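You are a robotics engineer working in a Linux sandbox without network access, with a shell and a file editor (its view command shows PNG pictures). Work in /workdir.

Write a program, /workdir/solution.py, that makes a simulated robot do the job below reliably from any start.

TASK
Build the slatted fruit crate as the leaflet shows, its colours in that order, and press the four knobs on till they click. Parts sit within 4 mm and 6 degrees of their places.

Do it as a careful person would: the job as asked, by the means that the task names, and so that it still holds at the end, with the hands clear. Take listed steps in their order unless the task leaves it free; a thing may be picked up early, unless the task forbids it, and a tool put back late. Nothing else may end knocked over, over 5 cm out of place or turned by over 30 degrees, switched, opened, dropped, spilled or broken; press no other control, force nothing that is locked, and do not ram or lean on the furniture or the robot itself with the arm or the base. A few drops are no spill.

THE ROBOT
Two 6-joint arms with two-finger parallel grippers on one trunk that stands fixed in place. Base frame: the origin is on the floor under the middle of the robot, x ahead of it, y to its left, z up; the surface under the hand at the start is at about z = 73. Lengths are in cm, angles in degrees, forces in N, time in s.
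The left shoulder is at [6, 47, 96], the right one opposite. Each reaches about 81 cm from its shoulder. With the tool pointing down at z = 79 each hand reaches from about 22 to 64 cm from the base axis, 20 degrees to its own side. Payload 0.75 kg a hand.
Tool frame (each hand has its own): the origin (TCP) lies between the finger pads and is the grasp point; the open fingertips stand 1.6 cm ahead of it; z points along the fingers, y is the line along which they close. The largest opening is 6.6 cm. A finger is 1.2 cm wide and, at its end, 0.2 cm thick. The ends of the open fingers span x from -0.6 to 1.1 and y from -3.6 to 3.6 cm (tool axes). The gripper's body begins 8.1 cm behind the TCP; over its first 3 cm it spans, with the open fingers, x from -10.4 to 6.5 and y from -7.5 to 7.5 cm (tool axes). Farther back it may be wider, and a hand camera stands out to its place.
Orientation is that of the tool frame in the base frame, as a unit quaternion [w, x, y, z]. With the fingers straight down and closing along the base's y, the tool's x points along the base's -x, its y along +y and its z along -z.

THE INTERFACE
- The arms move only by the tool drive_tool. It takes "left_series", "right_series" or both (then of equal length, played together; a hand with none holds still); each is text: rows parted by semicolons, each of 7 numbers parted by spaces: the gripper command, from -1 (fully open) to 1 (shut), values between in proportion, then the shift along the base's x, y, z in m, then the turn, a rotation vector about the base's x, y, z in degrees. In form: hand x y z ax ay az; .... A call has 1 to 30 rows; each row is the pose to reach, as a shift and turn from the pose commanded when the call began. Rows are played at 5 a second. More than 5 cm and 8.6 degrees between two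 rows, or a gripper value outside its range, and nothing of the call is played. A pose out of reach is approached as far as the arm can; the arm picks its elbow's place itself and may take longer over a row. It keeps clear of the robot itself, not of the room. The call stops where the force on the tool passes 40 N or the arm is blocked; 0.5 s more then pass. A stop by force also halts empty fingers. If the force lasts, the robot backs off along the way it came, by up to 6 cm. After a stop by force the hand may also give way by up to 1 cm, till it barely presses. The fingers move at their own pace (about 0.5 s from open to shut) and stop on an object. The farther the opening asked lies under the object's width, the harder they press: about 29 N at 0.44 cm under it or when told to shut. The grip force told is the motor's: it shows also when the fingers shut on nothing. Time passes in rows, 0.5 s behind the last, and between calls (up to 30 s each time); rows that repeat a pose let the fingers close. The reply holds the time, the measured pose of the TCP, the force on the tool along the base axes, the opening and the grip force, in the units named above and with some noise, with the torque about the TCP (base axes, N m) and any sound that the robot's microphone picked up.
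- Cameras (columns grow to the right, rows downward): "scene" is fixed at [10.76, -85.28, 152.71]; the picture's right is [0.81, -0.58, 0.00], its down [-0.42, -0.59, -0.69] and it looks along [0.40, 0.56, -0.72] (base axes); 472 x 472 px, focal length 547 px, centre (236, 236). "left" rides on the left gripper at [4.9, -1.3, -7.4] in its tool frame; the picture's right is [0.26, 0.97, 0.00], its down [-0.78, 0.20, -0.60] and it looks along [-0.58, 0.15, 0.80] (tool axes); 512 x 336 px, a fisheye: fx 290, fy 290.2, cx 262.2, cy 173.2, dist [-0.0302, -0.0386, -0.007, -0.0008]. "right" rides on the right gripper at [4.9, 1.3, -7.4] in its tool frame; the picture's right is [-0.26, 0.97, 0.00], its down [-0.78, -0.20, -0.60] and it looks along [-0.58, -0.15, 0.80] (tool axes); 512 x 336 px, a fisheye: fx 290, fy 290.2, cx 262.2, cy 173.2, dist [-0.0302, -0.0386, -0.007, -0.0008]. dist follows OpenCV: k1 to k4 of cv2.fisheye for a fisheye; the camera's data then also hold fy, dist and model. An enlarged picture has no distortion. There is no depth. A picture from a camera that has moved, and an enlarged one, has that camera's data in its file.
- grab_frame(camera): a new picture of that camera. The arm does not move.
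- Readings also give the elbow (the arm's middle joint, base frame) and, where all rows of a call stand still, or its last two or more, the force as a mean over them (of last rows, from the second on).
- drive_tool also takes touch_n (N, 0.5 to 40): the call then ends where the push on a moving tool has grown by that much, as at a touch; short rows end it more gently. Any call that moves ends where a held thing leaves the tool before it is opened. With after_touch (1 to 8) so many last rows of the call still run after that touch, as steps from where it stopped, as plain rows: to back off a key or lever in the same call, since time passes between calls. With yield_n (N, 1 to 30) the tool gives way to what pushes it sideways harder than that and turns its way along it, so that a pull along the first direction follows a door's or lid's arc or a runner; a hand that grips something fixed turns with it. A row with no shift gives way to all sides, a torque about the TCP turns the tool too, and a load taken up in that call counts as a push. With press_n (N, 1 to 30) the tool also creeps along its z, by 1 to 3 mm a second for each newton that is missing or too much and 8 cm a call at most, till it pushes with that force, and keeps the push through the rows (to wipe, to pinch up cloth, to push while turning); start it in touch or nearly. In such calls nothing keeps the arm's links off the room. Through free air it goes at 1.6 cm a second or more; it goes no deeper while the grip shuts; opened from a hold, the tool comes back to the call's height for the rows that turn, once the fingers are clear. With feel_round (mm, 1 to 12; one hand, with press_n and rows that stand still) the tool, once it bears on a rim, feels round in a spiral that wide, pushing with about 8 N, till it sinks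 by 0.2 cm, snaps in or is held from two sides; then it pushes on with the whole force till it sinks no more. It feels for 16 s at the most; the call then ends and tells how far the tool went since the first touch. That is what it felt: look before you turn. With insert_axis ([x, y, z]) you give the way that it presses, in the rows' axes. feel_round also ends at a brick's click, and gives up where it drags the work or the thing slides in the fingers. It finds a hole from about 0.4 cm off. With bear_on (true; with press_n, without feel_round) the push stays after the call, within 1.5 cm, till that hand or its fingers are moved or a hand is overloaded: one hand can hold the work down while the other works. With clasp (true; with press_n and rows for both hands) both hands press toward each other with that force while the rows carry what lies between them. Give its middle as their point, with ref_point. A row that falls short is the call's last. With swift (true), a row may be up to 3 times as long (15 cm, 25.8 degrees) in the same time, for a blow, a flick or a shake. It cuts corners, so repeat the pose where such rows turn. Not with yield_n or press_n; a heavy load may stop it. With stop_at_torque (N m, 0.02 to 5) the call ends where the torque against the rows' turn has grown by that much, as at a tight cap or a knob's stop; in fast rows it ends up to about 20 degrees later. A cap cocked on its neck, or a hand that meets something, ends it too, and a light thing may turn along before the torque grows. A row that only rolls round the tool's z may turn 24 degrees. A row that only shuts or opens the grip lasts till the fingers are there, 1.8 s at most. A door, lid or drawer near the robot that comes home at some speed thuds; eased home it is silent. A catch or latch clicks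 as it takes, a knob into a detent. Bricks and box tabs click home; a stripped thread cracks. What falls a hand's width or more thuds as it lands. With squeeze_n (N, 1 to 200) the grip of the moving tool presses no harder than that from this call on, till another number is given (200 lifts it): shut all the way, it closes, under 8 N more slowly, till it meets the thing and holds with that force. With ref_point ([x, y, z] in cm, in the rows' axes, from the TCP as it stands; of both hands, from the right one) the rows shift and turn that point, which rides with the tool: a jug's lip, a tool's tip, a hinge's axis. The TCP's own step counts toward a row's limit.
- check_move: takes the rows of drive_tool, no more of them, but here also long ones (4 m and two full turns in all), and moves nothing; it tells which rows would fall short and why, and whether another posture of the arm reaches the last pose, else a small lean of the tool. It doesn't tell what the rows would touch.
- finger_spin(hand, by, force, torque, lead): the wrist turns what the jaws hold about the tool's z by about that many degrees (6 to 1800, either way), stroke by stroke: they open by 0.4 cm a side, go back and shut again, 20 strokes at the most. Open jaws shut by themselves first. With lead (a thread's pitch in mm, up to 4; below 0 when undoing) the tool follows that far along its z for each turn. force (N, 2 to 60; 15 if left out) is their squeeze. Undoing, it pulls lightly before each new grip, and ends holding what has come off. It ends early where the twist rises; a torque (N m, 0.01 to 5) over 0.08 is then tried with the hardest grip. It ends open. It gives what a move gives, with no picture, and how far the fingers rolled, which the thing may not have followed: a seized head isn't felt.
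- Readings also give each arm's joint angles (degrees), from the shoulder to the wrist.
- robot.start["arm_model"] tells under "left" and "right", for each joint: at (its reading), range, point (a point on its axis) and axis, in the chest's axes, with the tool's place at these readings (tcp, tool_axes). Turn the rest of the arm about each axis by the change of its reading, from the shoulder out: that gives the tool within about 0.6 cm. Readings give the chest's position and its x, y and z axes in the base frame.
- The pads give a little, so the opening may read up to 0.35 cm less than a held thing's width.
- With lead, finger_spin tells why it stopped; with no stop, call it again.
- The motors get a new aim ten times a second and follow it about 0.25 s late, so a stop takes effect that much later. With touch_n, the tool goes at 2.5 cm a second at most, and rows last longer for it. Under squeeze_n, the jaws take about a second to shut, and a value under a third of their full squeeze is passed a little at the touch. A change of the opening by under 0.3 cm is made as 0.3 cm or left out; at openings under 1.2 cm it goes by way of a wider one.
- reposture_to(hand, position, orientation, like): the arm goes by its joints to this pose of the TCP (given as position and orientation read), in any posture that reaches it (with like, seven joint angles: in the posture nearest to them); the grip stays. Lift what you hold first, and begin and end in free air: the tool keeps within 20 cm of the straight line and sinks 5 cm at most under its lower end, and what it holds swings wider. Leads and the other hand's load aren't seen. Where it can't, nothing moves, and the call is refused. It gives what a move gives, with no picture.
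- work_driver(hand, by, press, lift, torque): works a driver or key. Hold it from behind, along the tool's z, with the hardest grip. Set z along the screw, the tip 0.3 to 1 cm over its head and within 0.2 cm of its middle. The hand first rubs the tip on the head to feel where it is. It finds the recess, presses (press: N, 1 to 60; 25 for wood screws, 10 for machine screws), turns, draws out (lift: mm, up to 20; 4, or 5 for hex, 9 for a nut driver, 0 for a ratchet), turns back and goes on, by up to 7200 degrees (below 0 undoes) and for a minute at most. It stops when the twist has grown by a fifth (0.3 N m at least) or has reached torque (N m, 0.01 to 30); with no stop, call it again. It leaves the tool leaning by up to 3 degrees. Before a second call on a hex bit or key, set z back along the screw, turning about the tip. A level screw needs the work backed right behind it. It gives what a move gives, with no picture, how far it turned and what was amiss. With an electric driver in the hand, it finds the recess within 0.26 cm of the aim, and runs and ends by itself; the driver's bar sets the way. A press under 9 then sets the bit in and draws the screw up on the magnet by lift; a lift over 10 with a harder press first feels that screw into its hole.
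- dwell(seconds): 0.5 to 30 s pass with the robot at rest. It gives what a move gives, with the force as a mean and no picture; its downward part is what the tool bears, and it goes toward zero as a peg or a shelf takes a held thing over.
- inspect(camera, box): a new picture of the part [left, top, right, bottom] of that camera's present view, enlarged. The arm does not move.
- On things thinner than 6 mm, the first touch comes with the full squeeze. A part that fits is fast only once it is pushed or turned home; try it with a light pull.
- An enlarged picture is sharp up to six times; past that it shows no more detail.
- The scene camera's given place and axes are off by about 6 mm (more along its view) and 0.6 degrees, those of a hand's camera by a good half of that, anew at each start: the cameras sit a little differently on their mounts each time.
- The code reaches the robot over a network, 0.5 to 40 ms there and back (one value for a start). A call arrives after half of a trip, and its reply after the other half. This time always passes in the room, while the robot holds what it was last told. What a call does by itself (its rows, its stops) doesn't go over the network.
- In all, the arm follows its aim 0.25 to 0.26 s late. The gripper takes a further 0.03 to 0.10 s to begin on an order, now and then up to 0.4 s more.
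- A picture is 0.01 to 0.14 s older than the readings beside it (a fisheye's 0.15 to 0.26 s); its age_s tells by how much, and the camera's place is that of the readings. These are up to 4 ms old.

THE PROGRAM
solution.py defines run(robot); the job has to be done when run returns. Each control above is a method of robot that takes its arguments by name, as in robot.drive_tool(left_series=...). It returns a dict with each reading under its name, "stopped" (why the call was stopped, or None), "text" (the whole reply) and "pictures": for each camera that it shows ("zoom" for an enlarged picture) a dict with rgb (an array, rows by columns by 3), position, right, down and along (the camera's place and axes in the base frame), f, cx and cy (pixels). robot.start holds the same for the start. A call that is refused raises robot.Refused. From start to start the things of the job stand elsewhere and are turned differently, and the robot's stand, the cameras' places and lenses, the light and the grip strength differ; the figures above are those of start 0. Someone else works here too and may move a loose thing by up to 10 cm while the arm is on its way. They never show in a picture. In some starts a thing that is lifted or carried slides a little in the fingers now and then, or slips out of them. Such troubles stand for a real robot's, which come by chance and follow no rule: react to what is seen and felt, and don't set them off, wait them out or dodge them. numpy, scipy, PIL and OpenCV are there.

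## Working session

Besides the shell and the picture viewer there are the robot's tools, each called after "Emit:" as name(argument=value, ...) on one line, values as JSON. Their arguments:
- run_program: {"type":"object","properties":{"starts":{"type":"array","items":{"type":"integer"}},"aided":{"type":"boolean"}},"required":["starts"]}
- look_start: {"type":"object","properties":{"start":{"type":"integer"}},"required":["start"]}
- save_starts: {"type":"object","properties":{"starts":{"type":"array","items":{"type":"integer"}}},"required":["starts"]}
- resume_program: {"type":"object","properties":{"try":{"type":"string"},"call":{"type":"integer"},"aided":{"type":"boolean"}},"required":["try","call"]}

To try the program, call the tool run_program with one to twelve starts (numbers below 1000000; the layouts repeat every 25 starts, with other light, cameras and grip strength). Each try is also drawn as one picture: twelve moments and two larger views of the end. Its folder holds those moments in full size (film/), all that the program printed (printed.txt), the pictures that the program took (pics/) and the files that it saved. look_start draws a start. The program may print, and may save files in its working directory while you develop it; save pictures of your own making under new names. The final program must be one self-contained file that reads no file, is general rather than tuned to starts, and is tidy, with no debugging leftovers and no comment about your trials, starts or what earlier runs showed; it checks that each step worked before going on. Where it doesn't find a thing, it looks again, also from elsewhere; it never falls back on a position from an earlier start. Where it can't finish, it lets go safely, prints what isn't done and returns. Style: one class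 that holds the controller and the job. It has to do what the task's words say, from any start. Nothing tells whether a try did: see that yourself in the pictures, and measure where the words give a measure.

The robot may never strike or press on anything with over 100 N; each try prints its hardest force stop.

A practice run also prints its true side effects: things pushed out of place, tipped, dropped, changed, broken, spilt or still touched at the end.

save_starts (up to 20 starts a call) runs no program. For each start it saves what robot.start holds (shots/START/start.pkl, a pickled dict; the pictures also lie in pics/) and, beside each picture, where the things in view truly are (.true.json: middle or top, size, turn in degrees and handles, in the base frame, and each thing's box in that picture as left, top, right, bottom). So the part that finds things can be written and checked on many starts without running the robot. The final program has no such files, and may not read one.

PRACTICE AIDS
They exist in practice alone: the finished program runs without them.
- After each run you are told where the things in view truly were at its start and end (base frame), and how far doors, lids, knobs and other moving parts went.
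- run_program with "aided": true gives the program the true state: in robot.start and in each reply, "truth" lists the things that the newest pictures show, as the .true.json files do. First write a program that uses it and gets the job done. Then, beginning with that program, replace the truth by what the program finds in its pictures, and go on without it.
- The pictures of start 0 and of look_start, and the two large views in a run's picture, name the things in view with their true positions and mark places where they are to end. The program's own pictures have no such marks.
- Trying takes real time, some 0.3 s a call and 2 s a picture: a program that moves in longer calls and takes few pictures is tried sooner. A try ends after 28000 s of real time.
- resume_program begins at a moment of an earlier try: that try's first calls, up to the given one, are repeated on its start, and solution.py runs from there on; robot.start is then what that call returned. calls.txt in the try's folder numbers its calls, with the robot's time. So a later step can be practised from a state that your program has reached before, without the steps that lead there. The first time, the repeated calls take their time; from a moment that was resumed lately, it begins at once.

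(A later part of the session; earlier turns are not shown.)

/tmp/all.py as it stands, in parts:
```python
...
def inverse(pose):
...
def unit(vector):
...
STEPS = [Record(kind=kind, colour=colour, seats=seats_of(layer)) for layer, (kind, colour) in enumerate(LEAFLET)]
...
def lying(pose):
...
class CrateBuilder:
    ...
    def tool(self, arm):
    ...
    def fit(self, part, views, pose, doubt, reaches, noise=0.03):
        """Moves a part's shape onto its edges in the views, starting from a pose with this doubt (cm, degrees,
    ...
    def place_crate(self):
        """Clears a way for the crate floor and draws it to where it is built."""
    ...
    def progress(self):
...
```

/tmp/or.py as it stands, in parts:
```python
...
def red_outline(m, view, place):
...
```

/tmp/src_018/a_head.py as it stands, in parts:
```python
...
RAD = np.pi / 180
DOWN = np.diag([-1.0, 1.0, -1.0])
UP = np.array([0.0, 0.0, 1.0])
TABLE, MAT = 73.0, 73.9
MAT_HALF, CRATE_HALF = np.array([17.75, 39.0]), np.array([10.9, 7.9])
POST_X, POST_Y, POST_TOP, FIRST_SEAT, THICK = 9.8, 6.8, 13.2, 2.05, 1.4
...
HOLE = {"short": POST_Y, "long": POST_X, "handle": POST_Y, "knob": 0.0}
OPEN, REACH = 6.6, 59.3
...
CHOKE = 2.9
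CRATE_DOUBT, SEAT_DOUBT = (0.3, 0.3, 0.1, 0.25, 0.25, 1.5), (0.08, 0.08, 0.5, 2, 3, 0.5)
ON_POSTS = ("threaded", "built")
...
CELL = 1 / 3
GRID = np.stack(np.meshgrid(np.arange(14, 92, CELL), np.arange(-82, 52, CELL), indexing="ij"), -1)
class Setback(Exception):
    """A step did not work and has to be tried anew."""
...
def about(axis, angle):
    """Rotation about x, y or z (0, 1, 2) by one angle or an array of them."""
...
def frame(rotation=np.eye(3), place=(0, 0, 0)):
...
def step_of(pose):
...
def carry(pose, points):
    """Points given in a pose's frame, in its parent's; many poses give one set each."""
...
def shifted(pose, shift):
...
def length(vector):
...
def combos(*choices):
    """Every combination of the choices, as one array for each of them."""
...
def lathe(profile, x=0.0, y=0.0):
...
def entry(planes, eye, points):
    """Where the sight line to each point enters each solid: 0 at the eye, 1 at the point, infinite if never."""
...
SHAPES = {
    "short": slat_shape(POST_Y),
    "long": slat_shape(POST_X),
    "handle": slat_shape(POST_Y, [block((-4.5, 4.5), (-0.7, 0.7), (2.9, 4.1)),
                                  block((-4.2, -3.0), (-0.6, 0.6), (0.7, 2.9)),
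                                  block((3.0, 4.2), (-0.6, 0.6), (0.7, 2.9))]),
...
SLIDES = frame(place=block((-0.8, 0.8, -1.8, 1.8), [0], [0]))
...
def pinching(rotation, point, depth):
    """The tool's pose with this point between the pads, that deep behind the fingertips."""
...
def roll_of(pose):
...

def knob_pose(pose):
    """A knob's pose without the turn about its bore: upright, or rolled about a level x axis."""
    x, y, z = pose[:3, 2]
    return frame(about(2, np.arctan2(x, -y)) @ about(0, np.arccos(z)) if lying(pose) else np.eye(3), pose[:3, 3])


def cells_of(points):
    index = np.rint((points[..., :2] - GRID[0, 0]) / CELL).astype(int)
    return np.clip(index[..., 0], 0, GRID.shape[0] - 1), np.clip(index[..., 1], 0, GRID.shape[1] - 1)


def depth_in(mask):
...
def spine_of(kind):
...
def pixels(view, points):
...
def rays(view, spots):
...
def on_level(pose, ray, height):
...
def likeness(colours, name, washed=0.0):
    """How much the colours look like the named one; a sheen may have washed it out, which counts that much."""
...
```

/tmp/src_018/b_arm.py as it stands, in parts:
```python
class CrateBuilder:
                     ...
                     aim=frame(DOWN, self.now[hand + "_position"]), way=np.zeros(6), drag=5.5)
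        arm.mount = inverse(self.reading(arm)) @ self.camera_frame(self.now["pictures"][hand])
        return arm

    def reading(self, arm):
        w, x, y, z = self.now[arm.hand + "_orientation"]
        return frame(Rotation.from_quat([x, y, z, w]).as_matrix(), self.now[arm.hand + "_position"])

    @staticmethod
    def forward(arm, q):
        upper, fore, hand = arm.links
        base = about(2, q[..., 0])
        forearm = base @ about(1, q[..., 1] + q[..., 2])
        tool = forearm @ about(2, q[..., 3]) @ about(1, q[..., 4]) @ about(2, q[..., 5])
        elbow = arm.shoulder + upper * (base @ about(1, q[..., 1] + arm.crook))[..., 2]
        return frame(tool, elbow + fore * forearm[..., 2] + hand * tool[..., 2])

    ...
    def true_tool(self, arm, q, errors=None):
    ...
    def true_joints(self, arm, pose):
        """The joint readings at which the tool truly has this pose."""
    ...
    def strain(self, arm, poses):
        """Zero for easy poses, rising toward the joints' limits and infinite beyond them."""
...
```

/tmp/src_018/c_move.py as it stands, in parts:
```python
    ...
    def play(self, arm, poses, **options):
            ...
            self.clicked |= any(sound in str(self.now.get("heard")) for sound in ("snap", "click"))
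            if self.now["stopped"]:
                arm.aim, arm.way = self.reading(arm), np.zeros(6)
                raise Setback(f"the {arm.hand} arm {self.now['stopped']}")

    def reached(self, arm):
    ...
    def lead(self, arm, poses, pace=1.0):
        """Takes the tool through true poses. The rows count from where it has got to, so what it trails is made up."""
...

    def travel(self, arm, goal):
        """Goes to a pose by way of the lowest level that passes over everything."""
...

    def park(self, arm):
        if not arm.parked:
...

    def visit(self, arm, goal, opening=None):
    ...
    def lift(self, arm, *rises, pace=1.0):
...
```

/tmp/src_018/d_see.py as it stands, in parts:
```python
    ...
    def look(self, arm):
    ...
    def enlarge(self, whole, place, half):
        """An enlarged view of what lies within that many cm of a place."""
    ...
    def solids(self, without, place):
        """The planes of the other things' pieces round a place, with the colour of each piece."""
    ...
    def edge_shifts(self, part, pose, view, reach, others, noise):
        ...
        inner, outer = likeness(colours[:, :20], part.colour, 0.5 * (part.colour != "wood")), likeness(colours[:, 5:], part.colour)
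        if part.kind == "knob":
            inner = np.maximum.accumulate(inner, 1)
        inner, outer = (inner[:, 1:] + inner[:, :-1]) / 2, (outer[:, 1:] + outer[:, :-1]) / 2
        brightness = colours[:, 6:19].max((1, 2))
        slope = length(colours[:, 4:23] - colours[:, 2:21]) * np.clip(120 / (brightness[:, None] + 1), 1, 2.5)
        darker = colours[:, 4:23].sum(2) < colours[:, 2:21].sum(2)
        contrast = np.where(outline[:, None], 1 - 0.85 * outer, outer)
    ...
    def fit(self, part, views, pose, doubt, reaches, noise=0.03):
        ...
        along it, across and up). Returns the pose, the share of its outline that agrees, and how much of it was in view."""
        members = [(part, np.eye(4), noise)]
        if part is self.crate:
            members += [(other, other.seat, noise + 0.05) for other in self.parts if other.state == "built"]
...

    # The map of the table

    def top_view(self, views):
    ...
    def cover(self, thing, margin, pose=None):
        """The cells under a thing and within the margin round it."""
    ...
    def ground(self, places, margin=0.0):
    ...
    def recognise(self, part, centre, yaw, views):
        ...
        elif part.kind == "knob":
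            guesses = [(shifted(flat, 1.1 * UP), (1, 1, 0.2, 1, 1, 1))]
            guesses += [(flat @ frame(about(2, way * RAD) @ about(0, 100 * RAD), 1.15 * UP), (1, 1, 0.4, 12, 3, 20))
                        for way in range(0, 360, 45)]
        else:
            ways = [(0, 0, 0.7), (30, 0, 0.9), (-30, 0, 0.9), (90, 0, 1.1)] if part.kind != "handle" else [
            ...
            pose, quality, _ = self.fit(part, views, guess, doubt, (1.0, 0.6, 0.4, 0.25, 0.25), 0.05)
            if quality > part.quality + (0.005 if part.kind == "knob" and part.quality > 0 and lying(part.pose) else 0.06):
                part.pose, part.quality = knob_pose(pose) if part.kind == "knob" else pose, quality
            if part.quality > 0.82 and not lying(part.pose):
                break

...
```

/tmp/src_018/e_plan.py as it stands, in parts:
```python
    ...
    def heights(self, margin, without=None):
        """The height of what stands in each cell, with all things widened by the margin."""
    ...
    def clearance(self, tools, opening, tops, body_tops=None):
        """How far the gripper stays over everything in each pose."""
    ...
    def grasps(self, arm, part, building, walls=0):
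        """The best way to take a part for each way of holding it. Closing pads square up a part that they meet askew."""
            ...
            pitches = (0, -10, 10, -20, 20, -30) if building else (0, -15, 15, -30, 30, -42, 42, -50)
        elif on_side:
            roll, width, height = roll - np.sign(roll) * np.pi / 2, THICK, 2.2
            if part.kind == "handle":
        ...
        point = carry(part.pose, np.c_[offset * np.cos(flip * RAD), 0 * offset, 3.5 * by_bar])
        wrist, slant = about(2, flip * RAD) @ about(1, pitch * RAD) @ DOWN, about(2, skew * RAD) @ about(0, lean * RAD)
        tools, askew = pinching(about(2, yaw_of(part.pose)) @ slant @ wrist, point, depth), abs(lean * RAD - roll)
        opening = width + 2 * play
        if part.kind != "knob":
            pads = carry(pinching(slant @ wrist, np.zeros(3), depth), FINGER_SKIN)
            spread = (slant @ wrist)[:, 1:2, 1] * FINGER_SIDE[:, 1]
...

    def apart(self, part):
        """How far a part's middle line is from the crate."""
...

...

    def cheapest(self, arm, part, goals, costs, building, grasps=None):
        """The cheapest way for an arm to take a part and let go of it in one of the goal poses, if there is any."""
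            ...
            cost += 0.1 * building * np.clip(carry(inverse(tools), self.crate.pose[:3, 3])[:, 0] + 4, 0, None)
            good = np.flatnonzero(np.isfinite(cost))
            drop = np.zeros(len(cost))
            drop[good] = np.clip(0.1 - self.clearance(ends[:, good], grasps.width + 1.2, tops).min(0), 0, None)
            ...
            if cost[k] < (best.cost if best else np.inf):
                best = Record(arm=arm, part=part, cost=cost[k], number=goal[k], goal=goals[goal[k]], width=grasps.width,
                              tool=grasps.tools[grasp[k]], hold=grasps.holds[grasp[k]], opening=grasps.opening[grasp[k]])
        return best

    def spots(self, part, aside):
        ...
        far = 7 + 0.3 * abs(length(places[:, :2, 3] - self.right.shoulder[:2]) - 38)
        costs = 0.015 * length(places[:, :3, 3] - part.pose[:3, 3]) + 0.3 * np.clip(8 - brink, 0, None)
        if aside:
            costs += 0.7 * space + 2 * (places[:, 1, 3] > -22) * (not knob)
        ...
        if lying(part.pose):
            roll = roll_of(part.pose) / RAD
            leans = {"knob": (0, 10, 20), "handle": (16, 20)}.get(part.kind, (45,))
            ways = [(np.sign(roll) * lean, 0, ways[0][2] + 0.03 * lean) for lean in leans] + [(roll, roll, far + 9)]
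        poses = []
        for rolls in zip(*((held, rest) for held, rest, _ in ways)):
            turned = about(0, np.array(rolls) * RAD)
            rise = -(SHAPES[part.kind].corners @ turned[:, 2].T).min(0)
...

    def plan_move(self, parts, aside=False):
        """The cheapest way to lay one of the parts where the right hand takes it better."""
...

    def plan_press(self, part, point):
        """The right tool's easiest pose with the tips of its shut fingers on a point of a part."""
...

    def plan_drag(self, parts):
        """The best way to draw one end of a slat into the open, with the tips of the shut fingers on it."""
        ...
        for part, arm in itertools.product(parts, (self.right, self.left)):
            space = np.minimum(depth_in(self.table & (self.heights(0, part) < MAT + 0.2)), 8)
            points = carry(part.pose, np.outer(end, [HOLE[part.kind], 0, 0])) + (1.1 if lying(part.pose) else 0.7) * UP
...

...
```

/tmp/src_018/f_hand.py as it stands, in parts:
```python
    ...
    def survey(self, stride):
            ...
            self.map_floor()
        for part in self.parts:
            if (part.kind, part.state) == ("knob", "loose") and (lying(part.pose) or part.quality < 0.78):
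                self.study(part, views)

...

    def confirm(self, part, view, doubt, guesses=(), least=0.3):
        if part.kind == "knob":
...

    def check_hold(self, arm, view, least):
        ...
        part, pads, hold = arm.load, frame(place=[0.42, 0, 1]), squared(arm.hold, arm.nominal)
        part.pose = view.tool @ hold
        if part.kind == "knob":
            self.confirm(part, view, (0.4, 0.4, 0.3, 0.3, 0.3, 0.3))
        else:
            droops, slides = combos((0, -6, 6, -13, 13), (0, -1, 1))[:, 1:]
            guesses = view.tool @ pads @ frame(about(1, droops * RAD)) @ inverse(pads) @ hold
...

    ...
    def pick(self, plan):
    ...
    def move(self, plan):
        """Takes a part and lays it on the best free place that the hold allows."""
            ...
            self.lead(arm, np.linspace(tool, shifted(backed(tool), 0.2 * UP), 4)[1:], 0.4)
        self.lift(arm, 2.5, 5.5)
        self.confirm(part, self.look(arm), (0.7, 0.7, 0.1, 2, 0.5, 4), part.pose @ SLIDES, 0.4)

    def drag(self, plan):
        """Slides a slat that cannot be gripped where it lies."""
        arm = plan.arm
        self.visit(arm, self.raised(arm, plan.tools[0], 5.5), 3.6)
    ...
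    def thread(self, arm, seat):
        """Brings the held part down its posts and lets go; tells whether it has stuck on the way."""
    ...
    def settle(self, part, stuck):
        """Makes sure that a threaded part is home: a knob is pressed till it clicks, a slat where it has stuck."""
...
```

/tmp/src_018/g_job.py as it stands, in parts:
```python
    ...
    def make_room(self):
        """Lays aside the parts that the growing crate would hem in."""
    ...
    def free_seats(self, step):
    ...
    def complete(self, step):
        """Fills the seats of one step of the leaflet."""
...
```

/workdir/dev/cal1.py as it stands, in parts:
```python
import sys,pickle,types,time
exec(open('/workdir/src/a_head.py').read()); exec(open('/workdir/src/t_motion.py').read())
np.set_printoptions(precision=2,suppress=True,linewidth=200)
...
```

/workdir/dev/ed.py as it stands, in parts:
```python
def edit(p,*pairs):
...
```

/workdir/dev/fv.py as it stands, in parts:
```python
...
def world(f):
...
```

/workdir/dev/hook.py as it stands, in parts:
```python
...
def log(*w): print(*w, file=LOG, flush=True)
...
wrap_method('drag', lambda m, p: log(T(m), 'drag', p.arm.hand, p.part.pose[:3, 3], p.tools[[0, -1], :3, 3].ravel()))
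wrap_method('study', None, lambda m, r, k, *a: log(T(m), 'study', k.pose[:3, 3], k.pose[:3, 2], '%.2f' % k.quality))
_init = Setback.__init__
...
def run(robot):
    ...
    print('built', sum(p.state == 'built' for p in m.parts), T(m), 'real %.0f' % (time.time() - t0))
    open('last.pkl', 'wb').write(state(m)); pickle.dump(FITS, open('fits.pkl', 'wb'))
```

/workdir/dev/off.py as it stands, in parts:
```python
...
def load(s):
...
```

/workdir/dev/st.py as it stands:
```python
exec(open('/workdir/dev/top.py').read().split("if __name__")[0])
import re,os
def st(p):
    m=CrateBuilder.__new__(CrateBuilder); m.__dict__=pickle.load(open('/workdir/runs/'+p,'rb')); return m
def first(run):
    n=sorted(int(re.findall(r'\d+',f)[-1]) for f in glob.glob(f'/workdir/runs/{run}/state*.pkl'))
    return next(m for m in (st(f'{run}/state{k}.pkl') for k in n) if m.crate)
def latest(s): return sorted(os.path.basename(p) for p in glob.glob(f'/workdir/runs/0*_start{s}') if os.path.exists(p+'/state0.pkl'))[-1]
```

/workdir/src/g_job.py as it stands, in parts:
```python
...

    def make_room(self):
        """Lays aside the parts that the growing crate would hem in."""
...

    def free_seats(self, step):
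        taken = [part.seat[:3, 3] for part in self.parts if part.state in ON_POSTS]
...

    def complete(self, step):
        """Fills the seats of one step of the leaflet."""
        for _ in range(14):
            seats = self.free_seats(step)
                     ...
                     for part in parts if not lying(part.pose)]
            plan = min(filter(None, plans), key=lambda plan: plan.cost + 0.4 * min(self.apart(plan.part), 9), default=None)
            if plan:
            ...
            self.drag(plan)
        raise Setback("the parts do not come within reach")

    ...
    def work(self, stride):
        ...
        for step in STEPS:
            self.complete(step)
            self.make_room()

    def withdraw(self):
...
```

View /tmp/m.png

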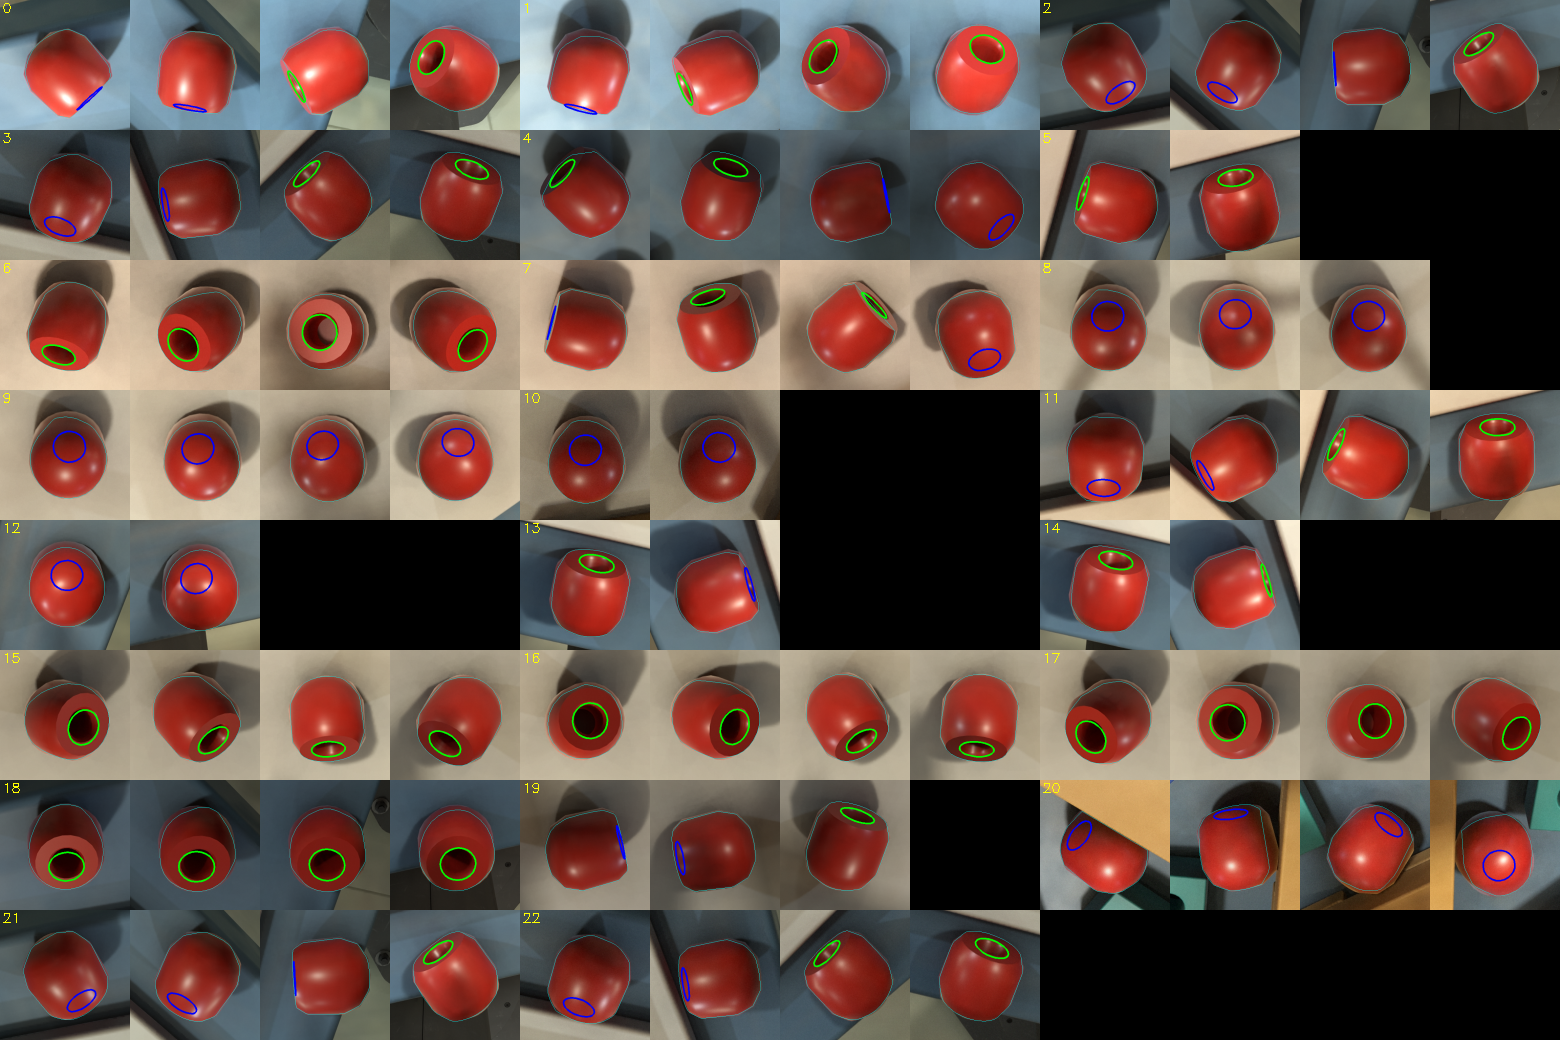

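```bash
cd /workdir; timeout 200 python dev/fv.py 018_start19 251 252 253 255 254 256; python -c "
import cv2;i=cv2.imread('/tmp/m.png');import numpy as np
t=[i[r*504:(r+1)*504,c*768:c*768+768] for r in range(3) for c in range(2)]
cv2.imwrite('/tmp/m.png',cv2.resize(np.vstack([np.hstack([x[:,:384+120] for x in t[:4]]),np.pad(np.hstack(t[4:]),((0,0),(0,480),(0,0)))]),None,fx=.75,fy=.75,interpolation=cv2.INTER_AREA))"
```

```text
(no output)
```

View /tmp/m.png

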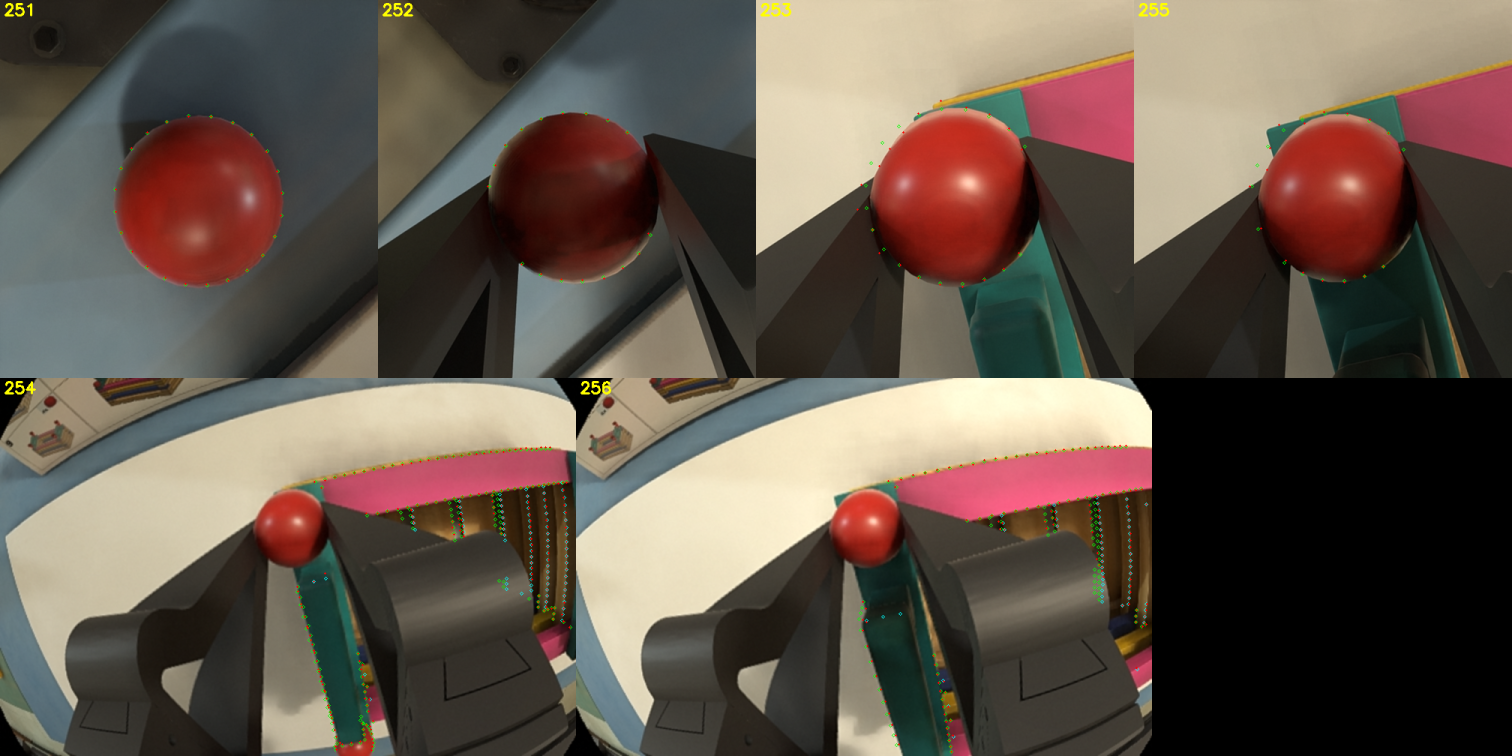

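```bash
cd /workdir; cat dev/off.py | head -20; cat dev/ed.py; cat > dev/heldknob.py <<'E'
exec(open('/workdir/dev/fv.py').read().split("if __name__")[0])
import os
if not os.path.exists('/tmp/heldk.pkl'):
    out=[]
    for run in sorted(glob.glob('/workdir/runs/018_start*')):
        F=pickle.load(open(run+'/fits.pkl','rb')); g=None
        for i,f in enumerate(F):
            if f['kind']!='knob' or f['me'] is None: continue
            s=f['things'][f['me']].state
            if s=='held' and not lying(f['pose']):
                if g is None: g=[]; out.append(g)
                f['name']=f'{run[-7:]}:{i}'; f['views'][0].arm=None; g.append(f)
            else: g=None
    pickle.dump(out,open('/tmp/heldk.pkl','wb'))
G=pickle.load(open('/tmp/heldk.pkl','rb'))
noise,dz=float(sys.argv[1]),float(sys.argv[2]); res=[]; qs=[]; dd=[]
for g in G:
    nominal=inverse(g[0]['views'][0].tool)@g[0]['pose']; row=[]
    for f in g:
        m,p=world(f); v=f['views'][0]; pr=v.tool@nominal
        pose,q,n=m.fit(p,[v],pr,(dz,dz,dz,.3,.3,.3),f['reaches'],noise)
        d=(pose-pr)[:3,3]; s=unit(pr[:3,3]-v.pose[:3,3]); row.append(d@s); qs.append(q)
    res+=row; dd+=list(np.array(row)-np.median(row)) if len(row)>2 else []
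    if '-v' in sys.argv and np.ptp(row)>0.3: print(g[0]['name'],np.array(row))
print(len(res),'mean %.2f sd %.2f within-hold sd %.3f p95 %.2f max %.2f'%(np.mean(res),np.std(res),np.std(dd),np.percentile(np.abs(dd),95),np.abs(dd).max()),'q',np.percentile(qs,[1,5,25,50]))
E
OMP_NUM_THREADS=1 timeout 500 python dev/heldknob.py 0.03 0.35 -v | cut -c1-150; OMP_NUM_THREADS=1 timeout 500 python dev/heldknob.py 0.06 0.2
```

```text
import sys,pickle,types,time,glob
exec(compile(''.join(open(f).read() for f in sorted(glob.glob('/workdir/src/[a-p]_*.py'))),'/tmp/all.py','exec'))
open('/tmp/all.py','w').write(''.join(open(f).read() for f in sorted(glob.glob('/workdir/src/[a-p]_*.py'))))
np.set_printoptions(precision=2,suppress=True,linewidth=200)
def load(s):
    st,out=pickle.load(open(f'/workdir/runs/009_start{s}/survey.pkl','rb'))
    m=CrateBuilder(types.SimpleNamespace(start=st)); arms=dict(left=m.left,right=m.right)
    views=[m.new_view(o['pic'],arms.get(o['cam'])) for o in out[:-1]]
    return m,views,st
def draw(m,view,things,z=2,poses=None):
    im=cv2.resize(view.rgb,None,fx=z,fy=z,interpolation=cv2.INTER_CUBIC)
    for i,p in enumerate(things):
        e=m.edge_shifts(p,p.pose if poses is None else poses[i],view,0.25,m.solids(p,p.pose[:3,3]),.03)
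        if e is None: continue
        for a,b,s,o in zip(pixels(view,e.place),pixels(view,e.place+e.across*e.shift[:,None]),e.strength,e.outline):
            cv2.circle(im,tuple(np.int32((a+.5)*z-.5)),1,(0,255,0) if o else (0,255,255),-1)
            if s>.3: cv2.circle(im,tuple(np.int32((b+.5)*z-.5)),0,(255,0,0),-1)
    return im
def truth_of(p,truth):
    nm={'crate':'crate floor','knob':'crate knob','handle':'handle slat','short':'short slat'}.get(p.kind,f'long {p.colour} slat')
def edit(p,*pairs):
    p='/workdir/'+p; s=open(p).read()
    for a,b in pairs:
        if isinstance(a,tuple): i=s.index(a[0]); a=s[i:s.index(a[1],i) if a[1] else None]
        assert s.count(a)==1,(p,a,s.count(a)); s=s.replace(a,b)
    open(p,'w').write(s)
start19:252 [-0.22 -0.75 -0.8  -0.32 -0.86 -0.3  -0.74]
start19:333 [ 0.61  0.54  0.48  0.5  -0.11]
start19:354 [ 0.49  0.13  0.    0.02 -0.19 -0.26 -0.28]
start20:236 [ 0.15  0.1  -0.01  0.06 -0.07 -0.03 -0.2 ]
192 mean -0.14 sd 0.20 within-hold sd 0.111 p95 0.20 max 0.61 q [0.59 0.64 0.79 0.83]
192 mean -0.10 sd 0.10 within-hold sd 0.052 p95 0.12 max 0.20 q [0.65 0.76 0.85 0.89]
```

```bash
cd /workdir; cat > /tmp/e.py <<'E'
exec(open('/workdir/dev/ed.py').read())
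edit('src/a_head.py',
 (('def knob_pose(pose):','def cells_of'),''))
edit('src/b_arm.py',
 (('    @staticmethod\n    def raised',None),'''    @staticmethod
    def raised(arm, pose, rise, spare=0.0):
        """The pose that much higher, drawn toward the shoulder till it lies within reach with this much to spare."""
        pose = shifted(pose, np.multiply.outer(rise, UP))
        wrist = pose[..., :3, 3] - arm.links[2] * pose[..., :3, 2] - arm.shoulder
        return shifted(pose, wrist * (np.minimum(1, (REACH + 0.2 - spare) / length(wrist)) - 1)[..., None])

'''))
edit('src/c_move.py',
 ('''            if self.now["stopped"]:
                arm.aim, arm.way = self.reading(arm), np.zeros(6)
                raise Setback(f"the {arm.hand} arm {self.now['stopped']}")
''','''            short = step_of(inverse(self.reading(arm)) @ arm.aim)
            if self.now["stopped"] or length(short[:3]) > 4.5 or length(short[3:]) > 14 * RAD:
                arm.aim, arm.way = self.reading(arm), np.zeros(6)
                raise Setback(f"the {arm.hand} arm {self.now['stopped'] or 'fell short of its aim'}")
'''),
 (('    def travel(self','    def park('),'''    def route(self, arm, goal, spare):
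        """The way to a pose along the lowest level that passes over everything."""
        tops, ends, routes = self.heights(2.0), (self.tool(arm), goal), []
        for level in range(78, 112, 3):
            rises = [max(0, level - pose[2, 3]) for pose in ends]
            up, down = (self.raised(arm, pose, steps, np.minimum(spare, 0.4 * steps)) for pose, steps in
                        zip(ends, (np.linspace(0, rise, int(np.ceil(rise / 4.4)) + 1) for rise in rises)))
            path = self.true_tool(arm, np.linspace(*self.true_joints(arm, np.array([up[-1], down[-1]])), 40))
            room = self.clearance(path, max(arm.opening, 2.4), tops)
            if arm.load:
                room = np.minimum(room, self.room(carry(path @ arm.hold, SHAPES[arm.load.kind].cloud), tops) - 1.5)
            cost = np.clip(2 - room, 0, 3).sum() + 0.02 * sum(rises)
            cost += 30 * (rises[1] > 0 and np.isinf(self.strain(arm, down[-1])))
            routes.append((cost, [*up[1:], *down[::-1]]))
        return min(routes, key=lambda route: route[0])[1]

    def travel(self, arm, goal):
        """Goes to a pose; where the arm falls short on the way, it goes on from there less stretched."""
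        arm.parked = False
        for spare in (2, 4, 6):
            try:
                return self.lead(arm, self.route(arm, goal, spare))
            except Setback:
                if self.now["stopped"] or spare == 6:
                    raise

'''))
edit('src/d_see.py',
 ('''        members = [(part, np.eye(4), noise)]
''','''        members = [(part, np.eye(4), noise + 0.03 * (part.kind == "knob"))]
'''),
 ('''            guesses = [(shifted(flat, 1.1 * UP), (1, 1, 0.2, 1, 1, 1))]
            guesses += [(flat @ frame(about(2, way * RAD) @ about(0, 100 * RAD), 1.15 * UP), (1, 1, 0.4, 12, 3, 20))
                        for way in range(0, 360, 45)]
''','''            guesses = [(shifted(flat, 1.1 * UP), (1, 1, 0.2, 1, 1, 1))]
'''),
 ('''            if quality > part.quality + (0.005 if part.kind == "knob" and part.quality > 0 and lying(part.pose) else 0.06):
                part.pose, part.quality = knob_pose(pose) if part.kind == "knob" else pose, quality
''','''            if quality > part.quality + 0.06:
                part.pose, part.quality = pose, quality
'''),
 ('''    # The map of the table
''','''    def red_outline(self, view, place):
        """The outline of the knob-sized red patch nearest to a place, if there is one, and the pixels of a cm there."""
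        scale = view.focal[0] / length(place - view.pose[:3, 3])
        red = likeness(view.rgb * self.balance[view.camera], "red") > 0.4
        _, label, stats, middles = cv2.connectedComponentsWithStats(np.uint8(red))
        off = np.where(abs(stats[:, 4] / scale ** 2 - 5.5) < 4, length(middles - pixels(view, place)) / scale, np.inf)
        if off.min() > 6:
            return None, scale
        return cv2.convexHull(np.int32(np.argwhere(label == off.argmin())[:, ::-1]))[:, 0], scale

    @staticmethod
    def judge_knob(view, outline, scale, poses):
        """How well each pose of a knob explains its outline and, where that faces the camera, the rim of its bore."""
        ways = about(2, np.arange(24) * np.pi / 12)[:, :2, 0]
        misfit = (outline @ ways.T).max(0) - (pixels(view, carry(poses, SHAPES["knob"].corners)) @ ways.T).max(1)
        shift = misfit @ ways / 12
        misfit = (misfit - shift @ ways.T - misfit.mean(1, keepdims=True)) / scale
        shade = cv2.GaussianBlur(np.log(view.rgb[..., 0] + np.float32(10)), (0, 0), 0.02 * scale)
        inside = depth_in(cv2.fillConvexPoly(np.zeros(shade.shape, np.uint8), outline, 1)) > 0.1 * CELL * scale
        edges = cv2.dilate(np.hypot(*np.gradient(shade)) * inside, np.ones(2 * (int(0.14 * scale) + 1,))) * scale
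        rim = pixels(view, carry(poses, lathe([(0.5, -1.12)]))) + shift[:, None]
        bore = np.percentile(cv2.remap(edges, np.float32(rim), None, cv2.INTER_LINEAR), 30, axis=1)
        facing = np.clip((poses[:, :3, 2] @ unit(poses[0, :3, 3] - view.pose[:3, 3]) - 0.2) / 0.3, 0, 1)
        return 0.5 * facing * np.clip(np.log(bore / 1.5 + 1e-3), -1.5, 1.5) - np.log1p((misfit / 0.03) ** 2).mean(1)

    def orient(self, knob, views):
        """Finds a knob's pose from close views: upright, or rolled about a level x axis, if need be onto its top."""
        spin, roll = combos(range(0, 360, 8), range(0, 181, 7))
        poses = frame(about(2, spin * RAD) @ about(0, roll * RAD), knob.pose[:3, 3])
        seen = [(view, *self.red_outline(view, knob.pose[:3, 3])) for view in views]
        seen = [sighting for sighting in seen if sighting[1] is not None]
        if not seen:
            return False
        best = (sum(self.judge_knob(*sighting, poses) for sighting in seen) - 0.5 * (abs(roll - 50) < 25)).argmax()
        roll = 0 if roll[best] < 45 else 180 if roll[best] > 160 else roll[best]
        rotation = about(2, spin[best] * RAD) @ about(0, roll * RAD)
        level = self.ground(knob.pose[:3, 3]) - (SHAPES["knob"].corners @ rotation[2]).min()
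        rows, values = [0.3 * UP], [0.3 * level]
        for view, outline, _ in seen:
            across = np.cross(np.eye(3), view.pose[:3, :3] @ rays(view, (outline.min(0) + outline.max(0)) / 2))
            rows += list(across)
            values += list(across @ view.pose[:3, 3])
        knob.pose = frame(rotation, np.linalg.lstsq(np.array(rows), np.array(values), rcond=None)[0])
        return True

    # The map of the table
'''))
edit('src/f_hand.py',
 (('''        for part in self.parts:
            if (part.kind, part.state) == ("knob", "loose") and''','    def confirm('),'''        self.parts = [part for part in self.parts if (part.kind, part.state) != ("knob", "loose") or self.study(part)]

    def study(self, knob):
        """Looks at a knob closely from several sides, to see which way its bore points; tells whether it is there."""
        arm, tools = self.plan_views(knob)
        close = []
        for tool in tools:
            self.visit(arm, tool, OPEN)
            view, place = self.look(arm), knob.pose[:3, 3]
            outline, _ = self.red_outline(view, place)
            if outline is not None:
                place[:] = on_level(view.pose, rays(view, (outline.min(0) + outline.max(0)) / 2), place[2])
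                close.append(self.enlarge(view, place, 2.5))
        return not tools or self.orient(knob, close)

'''),
 ('''        part.pose = view.tool @ hold
        if part.kind == "knob":
            self.confirm(part, view, (0.4, 0.4, 0.3, 0.3, 0.3, 0.3))
        else:
''','''        if part.kind == "knob":
            part.pose = view.tool @ arm.nominal
            self.confirm(part, view, (0.2, 0.2, 0.2, 0.3, 0.3, 0.3), [view.tool @ hold])
        else:
            part.pose = view.tool @ hold
'''),
 ('''        self.lift(arm, 2.5, 5.5)
        self.confirm(part, self.look(arm), (0.7, 0.7, 0.1, 2, 0.5, 4), part.pose @ SLIDES, 0.4)
''','''        self.lift(arm, 2.5, 5.5)
        if part.kind != "knob":
            self.confirm(part, self.look(arm), (0.7, 0.7, 0.1, 2, 0.5, 4), part.pose @ SLIDES, 0.4)
        elif not self.study(part):
            raise Setback("a knob has rolled away")
'''))
edit('src/e_plan.py',
 (('''        if part.kind == "knob":
            offsets, leans, skews, roll''','''        elif on_side:
            roll, width'''),'''        knob, standing = part.kind == "knob", part.kind == "knob" and abs(part.pose[2, 2]) > 0.95
        if knob:
            offsets, flips, roll, width, height, depth = [0], (-90, 90), 0, 2.3, 0.6, 0.65
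            pitches = (0, -10, 10, -20, 20, -30) if building else (0, -15, 15, -30, 30, -42, 42, -50, 50, -56)
            leans, skews = [0] if building else (0, -8, 8), np.arange(0, 360, 7.5) if standing else [0]
'''),
 ('''        wrist, slant = about(2, flip * RAD) @ about(1, pitch * RAD) @ DOWN, about(2, skew * RAD) @ about(0, lean * RAD)
''','''        wrist = about(2, flip * RAD) @ about(1, pitch * RAD) @ DOWN
        slant, skew = about(2, skew * RAD) @ about(int(knob), lean * RAD), skew * (not standing)
'''),
 ('''        opening = width + 2 * play
        if part.kind != "knob":
''','''        opening = width + 2 * play
        if not knob:
'''),
 (('    def apart(self','    def cheapest('),'''    def apart(self, kind, poses):
        """How far the middle line of a part in each pose is from the crate."""
        local = carry(inverse(self.crate.pose) @ poses, spine_of(kind))[..., :2]
        return length(np.clip(abs(local) - CRATE_HALF, 0, None)).min(-1)

    def effort(self, part, walls=0):
        """The cost of the easiest grasp that either hand has on a part."""
        return min(self.grasps(arm, part, False, walls).cost.min(initial=99) for arm in (self.right, self.left))

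    def hemmed_in(self, part):
        """Whether the finished crate would make a part hard to take, and harder than it is now."""
        walls = self.cover(self.crate, 1.6) * (MAT + POST_TOP + 1.2)
        if self.grasps(self.right, part, True, walls).cost.min(initial=99) < 3:
            return False
        later = self.effort(part, walls)
        return later > 3 and later > self.effort(part) + 1

'''),
 ('''                best = Record(arm=arm, part=part, cost=cost[k], number=goal[k], goal=goals[goal[k]], width=grasps.width,
                              tool=grasps.tools[grasp[k]], hold=grasps.holds[grasp[k]], opening=grasps.opening[grasp[k]])
''','''                best = Record(arm=arm, part=part, cost=cost[k], number=goal[k], goal=goals[goal[k]], width=grasps.width,
                              tool=grasps.tools[grasp[k]], hold=grasps.holds[grasp[k]], effort=grasps.cost[grasp[k]],
                              opening=grasps.opening[grasp[k]])
'''),
 ('''        costs = 0.015 * length(places[:, :3, 3] - part.pose[:3, 3]) + 0.3 * np.clip(8 - brink, 0, None)
''','''        moved = length(places[:, :2, 3] - part.pose[:2, 3])
        costs = 0.015 * moved + 0.3 * np.clip(8 - brink, 0, None)
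'''),
 ('''            roll = roll_of(part.pose) / RAD
            leans = {"knob": (0, 10, 20), "handle": (16, 20)}.get(part.kind, (45,))
            ways = [(np.sign(roll) * lean, 0, ways[0][2] + 0.03 * lean) for lean in leans] + [(roll, roll, far + 9)]
''','''            roll = roll_of(part.pose) / RAD
            leans = {"knob": (0, 10, 20), "handle": (16, 20, 24)}.get(part.kind, (45,))
            again = far + 9 + 0.8 * np.clip(14 - self.apart(part.kind, places), 0, None) + 3 * (moved < 4)
            ways = [(np.sign(roll) * lean, 0, ways[0][2] + 0.03 * lean) for lean in leans] + [(roll, roll, again + 3)]
            ways += [(88, 88, again), (105, 105, again + 1.5)] * knob
'''),
 ('''    def plan_press(self''','''    def plan_clearing(self, parts):
        """A way to lay aside the nearest loose part that may keep the hand from one of these."""
        near = np.any([self.cover(part, 8) for part in parts], 0)
        distance = depth_in(~np.any([self.cover(part, 0) for part in parts], 0))
        others = [other for other in self.parts if other.state == "loose" and all(other is not part for part in parts)]
        for other in sorted(others, key=lambda other: distance[self.cover(other, 0)].min()):
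            if near[self.cover(other, 0)].any():
                self.reserved = near
                plan = self.plan_move([other], aside=True)
                if plan and plan.effort < HARD:
                    return plan
        self.reserved[:] = False

    def plan_views(self, knob):
        """An arm and up to three of its poses from which its camera sees a knob closely and from different sides."""
        yaw, pitch, back = combos(range(0, 360, 20), (0, -20, 20), (1, 1.6))
        place, tops, choices = knob.pose[:3, 3], self.heights(2.0), []
        tools = frame(about(2, yaw * RAD) @ about(1, pitch * RAD) @ DOWN, place) @ frame(place=np.outer(back, [4, 0, -9]))
        for arm in (self.right, self.left):
            eyes = (tools @ arm.mount)[:, :3, 3]
            hidden = entry(self.solids(knob, place)[0], place - 0.5 * UP, eyes).min(1, initial=9) < 1
            cost = 0.2 * self.strain(arm, tools) + 0.004 * abs(pitch) + 0.4 * back
            cost[hidden | (self.clearance(tools, OPEN, tops) < 2)] = np.inf
            sights, spread, chosen, worth = unit(eyes - place), np.full(len(cost), 2.0), [], 0.3 * (arm is self.right)
            while len(chosen) < 3 and (spread - cost).max() > -0.5:
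                chosen.append((spread - cost).argmax())
                worth += (spread - cost).max() + 0.5
                spread = np.minimum(spread, 2 * length(sights - sights[chosen[-1]]) - 0.3)
            swings = self.true_joints(arm, tools[chosen])[:, 5]
            choices.append((worth, arm, list(tools[chosen][np.argsort(swings)])))
        return max(choices, key=lambda choice: choice[0])[1:]

    def plan_press(self'''),
 (('''            space = np.minimum(depth_in(self.table & (self''','''            good = np.flatnonzero(np.isfinite(cost))
            good = good[self.clearance(tools[:, good], 0.0'''),'''            lower = (self.ground(GRID) < part.pose[2, 3]) & (self.heights(0, part) < MAT + 0.2)
            points = carry(part.pose, np.outer(end, [HOLE[part.kind], 0, 0])) + (1.1 if lying(part.pose) else 0.7) * UP
            tools = pinching(about(2, yaw * RAD) @ about(1, pitch * RAD) @ DOWN, points + shifts, 0)
            room = np.minimum(depth_in(self.table & lower), 5)[cells_of(points + shifts)]
            cost = self.strain(arm, tools).max(0) + 0.02 * abs(abs(pitch) - 20) - 0.4 * (room.mean(0) + room[-1])
            cost += np.clip(length((points + shifts[-1] - arm.shoulder)[:, :2]) - 50, 0, None)
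            cost[room.min(0) < np.minimum(room[0], 1.5) - 0.4] = np.inf
'''))
edit('src/a_head.py',
 ('''CRATE_DOUBT,''','''# The cost from which on a grasp is too slanted or too shallow to be trusted.
HARD = 9.0
CRATE_DOUBT,'''))
edit('src/g_job.py',
 (('    def make_room(self','    def free_seats'),'''    def make_room(self, step):
        """Lays aside the parts of later steps that the growing crate would hem in."""
        self.reserved = self.cover(self.crate, 4)
        for part in self.parts:
            if part.state == "loose" and part.colour != step.colour and self.hemmed_in(part):
                plan = self.plan_move([part], aside=True)
                if plan and plan.effort < HARD + 3:
                    self.move(plan)
        self.reserved[:] = False

    def fetch(self, step, parts):
        """Lays one of the parts ready. If that is too hard, it first clears a neighbour away or draws the part in."""
        plan = self.plan_move(parts)
        if parts and (plan is None or plan.effort > HARD):
            clearing = self.plan_clearing(parts)
            drag = not clearing and step.kind != "knob" and self.plan_drag(parts)
            if drag:
                return self.drag(drag)
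            plan = clearing or plan
        if plan is None:
            raise Setback(f"no {step.colour} {step.kind} part can be reached")
        self.move(plan)
        self.reserved[:] = False

'''),
 ('for _ in range(14):','for _ in range(20):'),
 (('''            plan = min(filter(None, plans), key=lambda plan: plan.cost + 0.4''','''        raise Setback("the parts do not come'''),'''            plan = min(filter(None, plans), default=None,
                       key=lambda plan: plan.cost + 0.4 * min(self.apart(step.kind, plan.part.pose), 9))
            if plan:
                self.pick(plan)
                self.settle(plan.part, self.thread(self.right, seats[plan.number]))
            else:
                self.fetch(step, parts)
'''),
 ('''            self.complete(step)
            self.make_room()
''','''            if self.free_seats(step):
                self.make_room(step)
                self.complete(step)
'''))
E
python /tmp/e.py && grep -n "knob_pose\|apart(" src/[a-p]*.py; sed -i "s/wrap_method('study', None, lambda m, r, k, \*a: log(T(m), 'study', k.pose\[:3, 3\], k.pose\[:3, 2\], '%.2f' % k.quality))/wrap_method('study', None, lambda m, r, k, *a: log(T(m), 'study', k.pose[:3, 3], k.pose[:3, 2], r))\nSTUDIES = []\nwrap_method('orient', None, lambda m, r, k, views: (STUDIES.append((CALLS[0], k.pose.copy(), views, m.balance)), log('   oriented with', len(views))))/" dev/hook.py; sed -i "s/pickle.dump(FITS, open('fits.pkl', 'wb'))/pickle.dump(FITS, open('fits.pkl', 'wb')); pickle.dump(STUDIES, open('studies.pkl', 'wb'))/" dev/hook.py; grep -n STUDIES dev/hook.py | cut -c1-80
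```

```text
src/e_plan.py:81:    def apart(self, kind, poses):
src/e_plan.py:159:            again = far + 9 + 0.8 * np.clip(14 - self.apart(part.kind, places), 0, None) + 3 * (moved < 4)
src/g_job.py:64:                       key=lambda plan: plan.cost + 0.4 * min(self.apart(step.kind, plan.part.pose), 9))
53:STUDIES = []
54:wrap_method('orient', None, lambda m, r, k, views: (STUDIES.append((CALLS[0],
81:    open('last.pkl', 'wb').write(state(m)); pickle.dump(FITS, open('fits.pkl'
```

```bash
cd /workdir; sed -i 's/roll = 0 if roll\[best\] < 45 else/roll = 0 if roll[best] < 55 else/' src/d_see.py; cat > dev/dry.py <<'E'
# kinematic dry run of the planner on the first map of a start's latest run
exec(open('/workdir/dev/st.py').read())
def desc(m,pl):
    t=pl.tool; h=inverse(pl.hold); tg=pl.goal@h
    return '%s %s/%s from %s roll %3.0f tilt %2.0f off %4.1f -> %s roll %3.0f tilt %2.0f cost %.1f effort %.1f'%(pl.arm.hand[0],pl.part.kind,pl.part.colour,pl.part.pose[:2,3].round(),roll_of(pl.part.pose)/RAD,np.degrees(np.arccos(-t[2,2])),h[0,3],pl.goal[:2,3].round(),roll_of(pl.goal)/RAD,np.degrees(np.arccos(np.clip(-tg[2,2],-1,1))),pl.cost,pl.effort)
def dry(m,name,V=False):
    t0=time.time(); moves=[]; print('start',name,'views',[len(m.plan_views(p)[1]) for p in m.parts if p.kind=='knob'])
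    def move(pl):
        moves.append(pl)
        if V or pl.effort>6 or pl.cost>12: print('  move',[f.name for f in traceback.extract_stack()][-2],m.progress(),desc(m,pl))
        pl.part.pose=pl.rest
    def pull(p):
        g,p=p.grip,p.path; m.crate.pose=p[-1]
        if V: print('  pull',p[0][:2,3],p[-1][:2,3],'after',len(moves))
    def pick(pl):
        if V or pl.cost>4: print('  build',desc(m,pl))
        m.cur=pl.part
    def thread(arm,seat): m.cur.state,m.cur.seat,m.cur.pose='built',seat,m.crate.pose@seat
    def drag(pl):
        p=pl.part; ends=carry(p.pose,spine_of(p.kind)[::10]); k=length(ends-pl.tools[0,:3,3]).argmin(); a=ends[k]+(pl.tools[-1]-pl.tools[0])[:3,3]
        d=unit(ends[1-k]-a); c=a+d*HOLE[p.kind]; print('  drag',pl.arm.hand,p.colour,ends[k][:2],a[:2])
        p.pose=frame(about(2,np.arctan2(d[1],d[0]))@about(0,roll_of(p.pose)),[*c[:2],m.ground(carry(frame(about(2,np.arctan2(d[1],d[0])),c),spine_of(p.kind))).max()+.7])
    m.move,m.pull,m.pick,m.thread,m.drag,m.settle=move,pull,pick,thread,drag,lambda *a:None
    try:
        if not m.progress(): m.place_crate()
        for step in STEPS:
            if m.free_seats(step): m.make_room(step); m.complete(step)
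    except Setback as e: print('  SETBACK',e)
    print('  built',m.progress(),'moves',len(moves),'time %.0f'%(time.time()-t0),flush=True)
import traceback
if __name__=='__main__':
    for s in [a for a in sys.argv[1:] if a!='-v']: dry(st(s) if '/' in s else first(latest(s)),s,'-v' in sys.argv)
E
(OMP_NUM_THREADS=1 timeout 560 python dev/dry.py 12 15 018_start11/state1107.pkl > /tmp/d1.txt 2>&1 &  OMP_NUM_THREADS=1 timeout 560 python dev/dry.py 018_start15/state654.pkl 018_start12/state430.pkl 21 018_start20/state1249.pkl > /tmp/d2.txt 2>&1; wait); cat /tmp/d1.txt /tmp/d2.txt | cut -c1-170 | head -80
```

```text
start 12 views [3, 3, 3, 3]
  drag left blue [67.57 16.82] [61.   19.22]
  move fetch 3 l long/blue from [63. 10.] roll   0 tilt 48 off -8.7 -> [60. -5.] roll   0 tilt 48 cost 17.0 effort 1.8
  built 18 moves 9 time 12
start 15 views [3, 3, 2, 3]
  drag left blue [70.35 21.92] [63.77 24.32]
  built 18 moves 15 time 15
start 018_start11/state1107.pkl views [3, 3, 3, 3]
  move fetch 13 r handle/teal from [ 43. -41.] roll -95 tilt  0 off -5.8 -> [ 42. -65.] roll -95 tilt  5 cost 18.7 effort 0.8
  built 18 moves 2 time 3
start 018_start15/state654.pkl views [3, 3, 3, 2]
  drag left blue [71.41 28.38] [72.62 35.27]
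  drag left blue [72.62 35.27] [66.04 37.66]
  built 18 moves 5 time 8
start 018_start12/state430.pkl views [0, 3, 3, 3]
  move fetch 3 l long/blue from [72.  8.] roll  88 tilt 48 off  9.3 -> [60.  6.] roll  45 tilt 62 cost 22.8 effort 4.2
  move fetch 3 r long/blue from [60.  6.] roll   0 tilt 37 off -8.6 -> [ 50. -68.] roll   0 tilt 36 cost 6.6 effort 7.6
  built 18 moves 5 time 5
start 21 views [3, 3, 3, 2]
  move fetch 3 l long/blue from [57. 12.] roll   0 tilt 24 off  8.0 -> [49. -4.] roll   0 tilt 24 cost 13.9 effort 1.1
  built 18 moves 8 time 16
start 018_start20/state1249.pkl views [0, 0, 3, 3]
  move fetch 17 r knob/red from [39. -4.] roll  86 tilt 17 off  0.0 -> [ 44. -48.] roll  88 tilt 13 cost 16.9 effort 2.2
  built 18 moves 3 time 5
```

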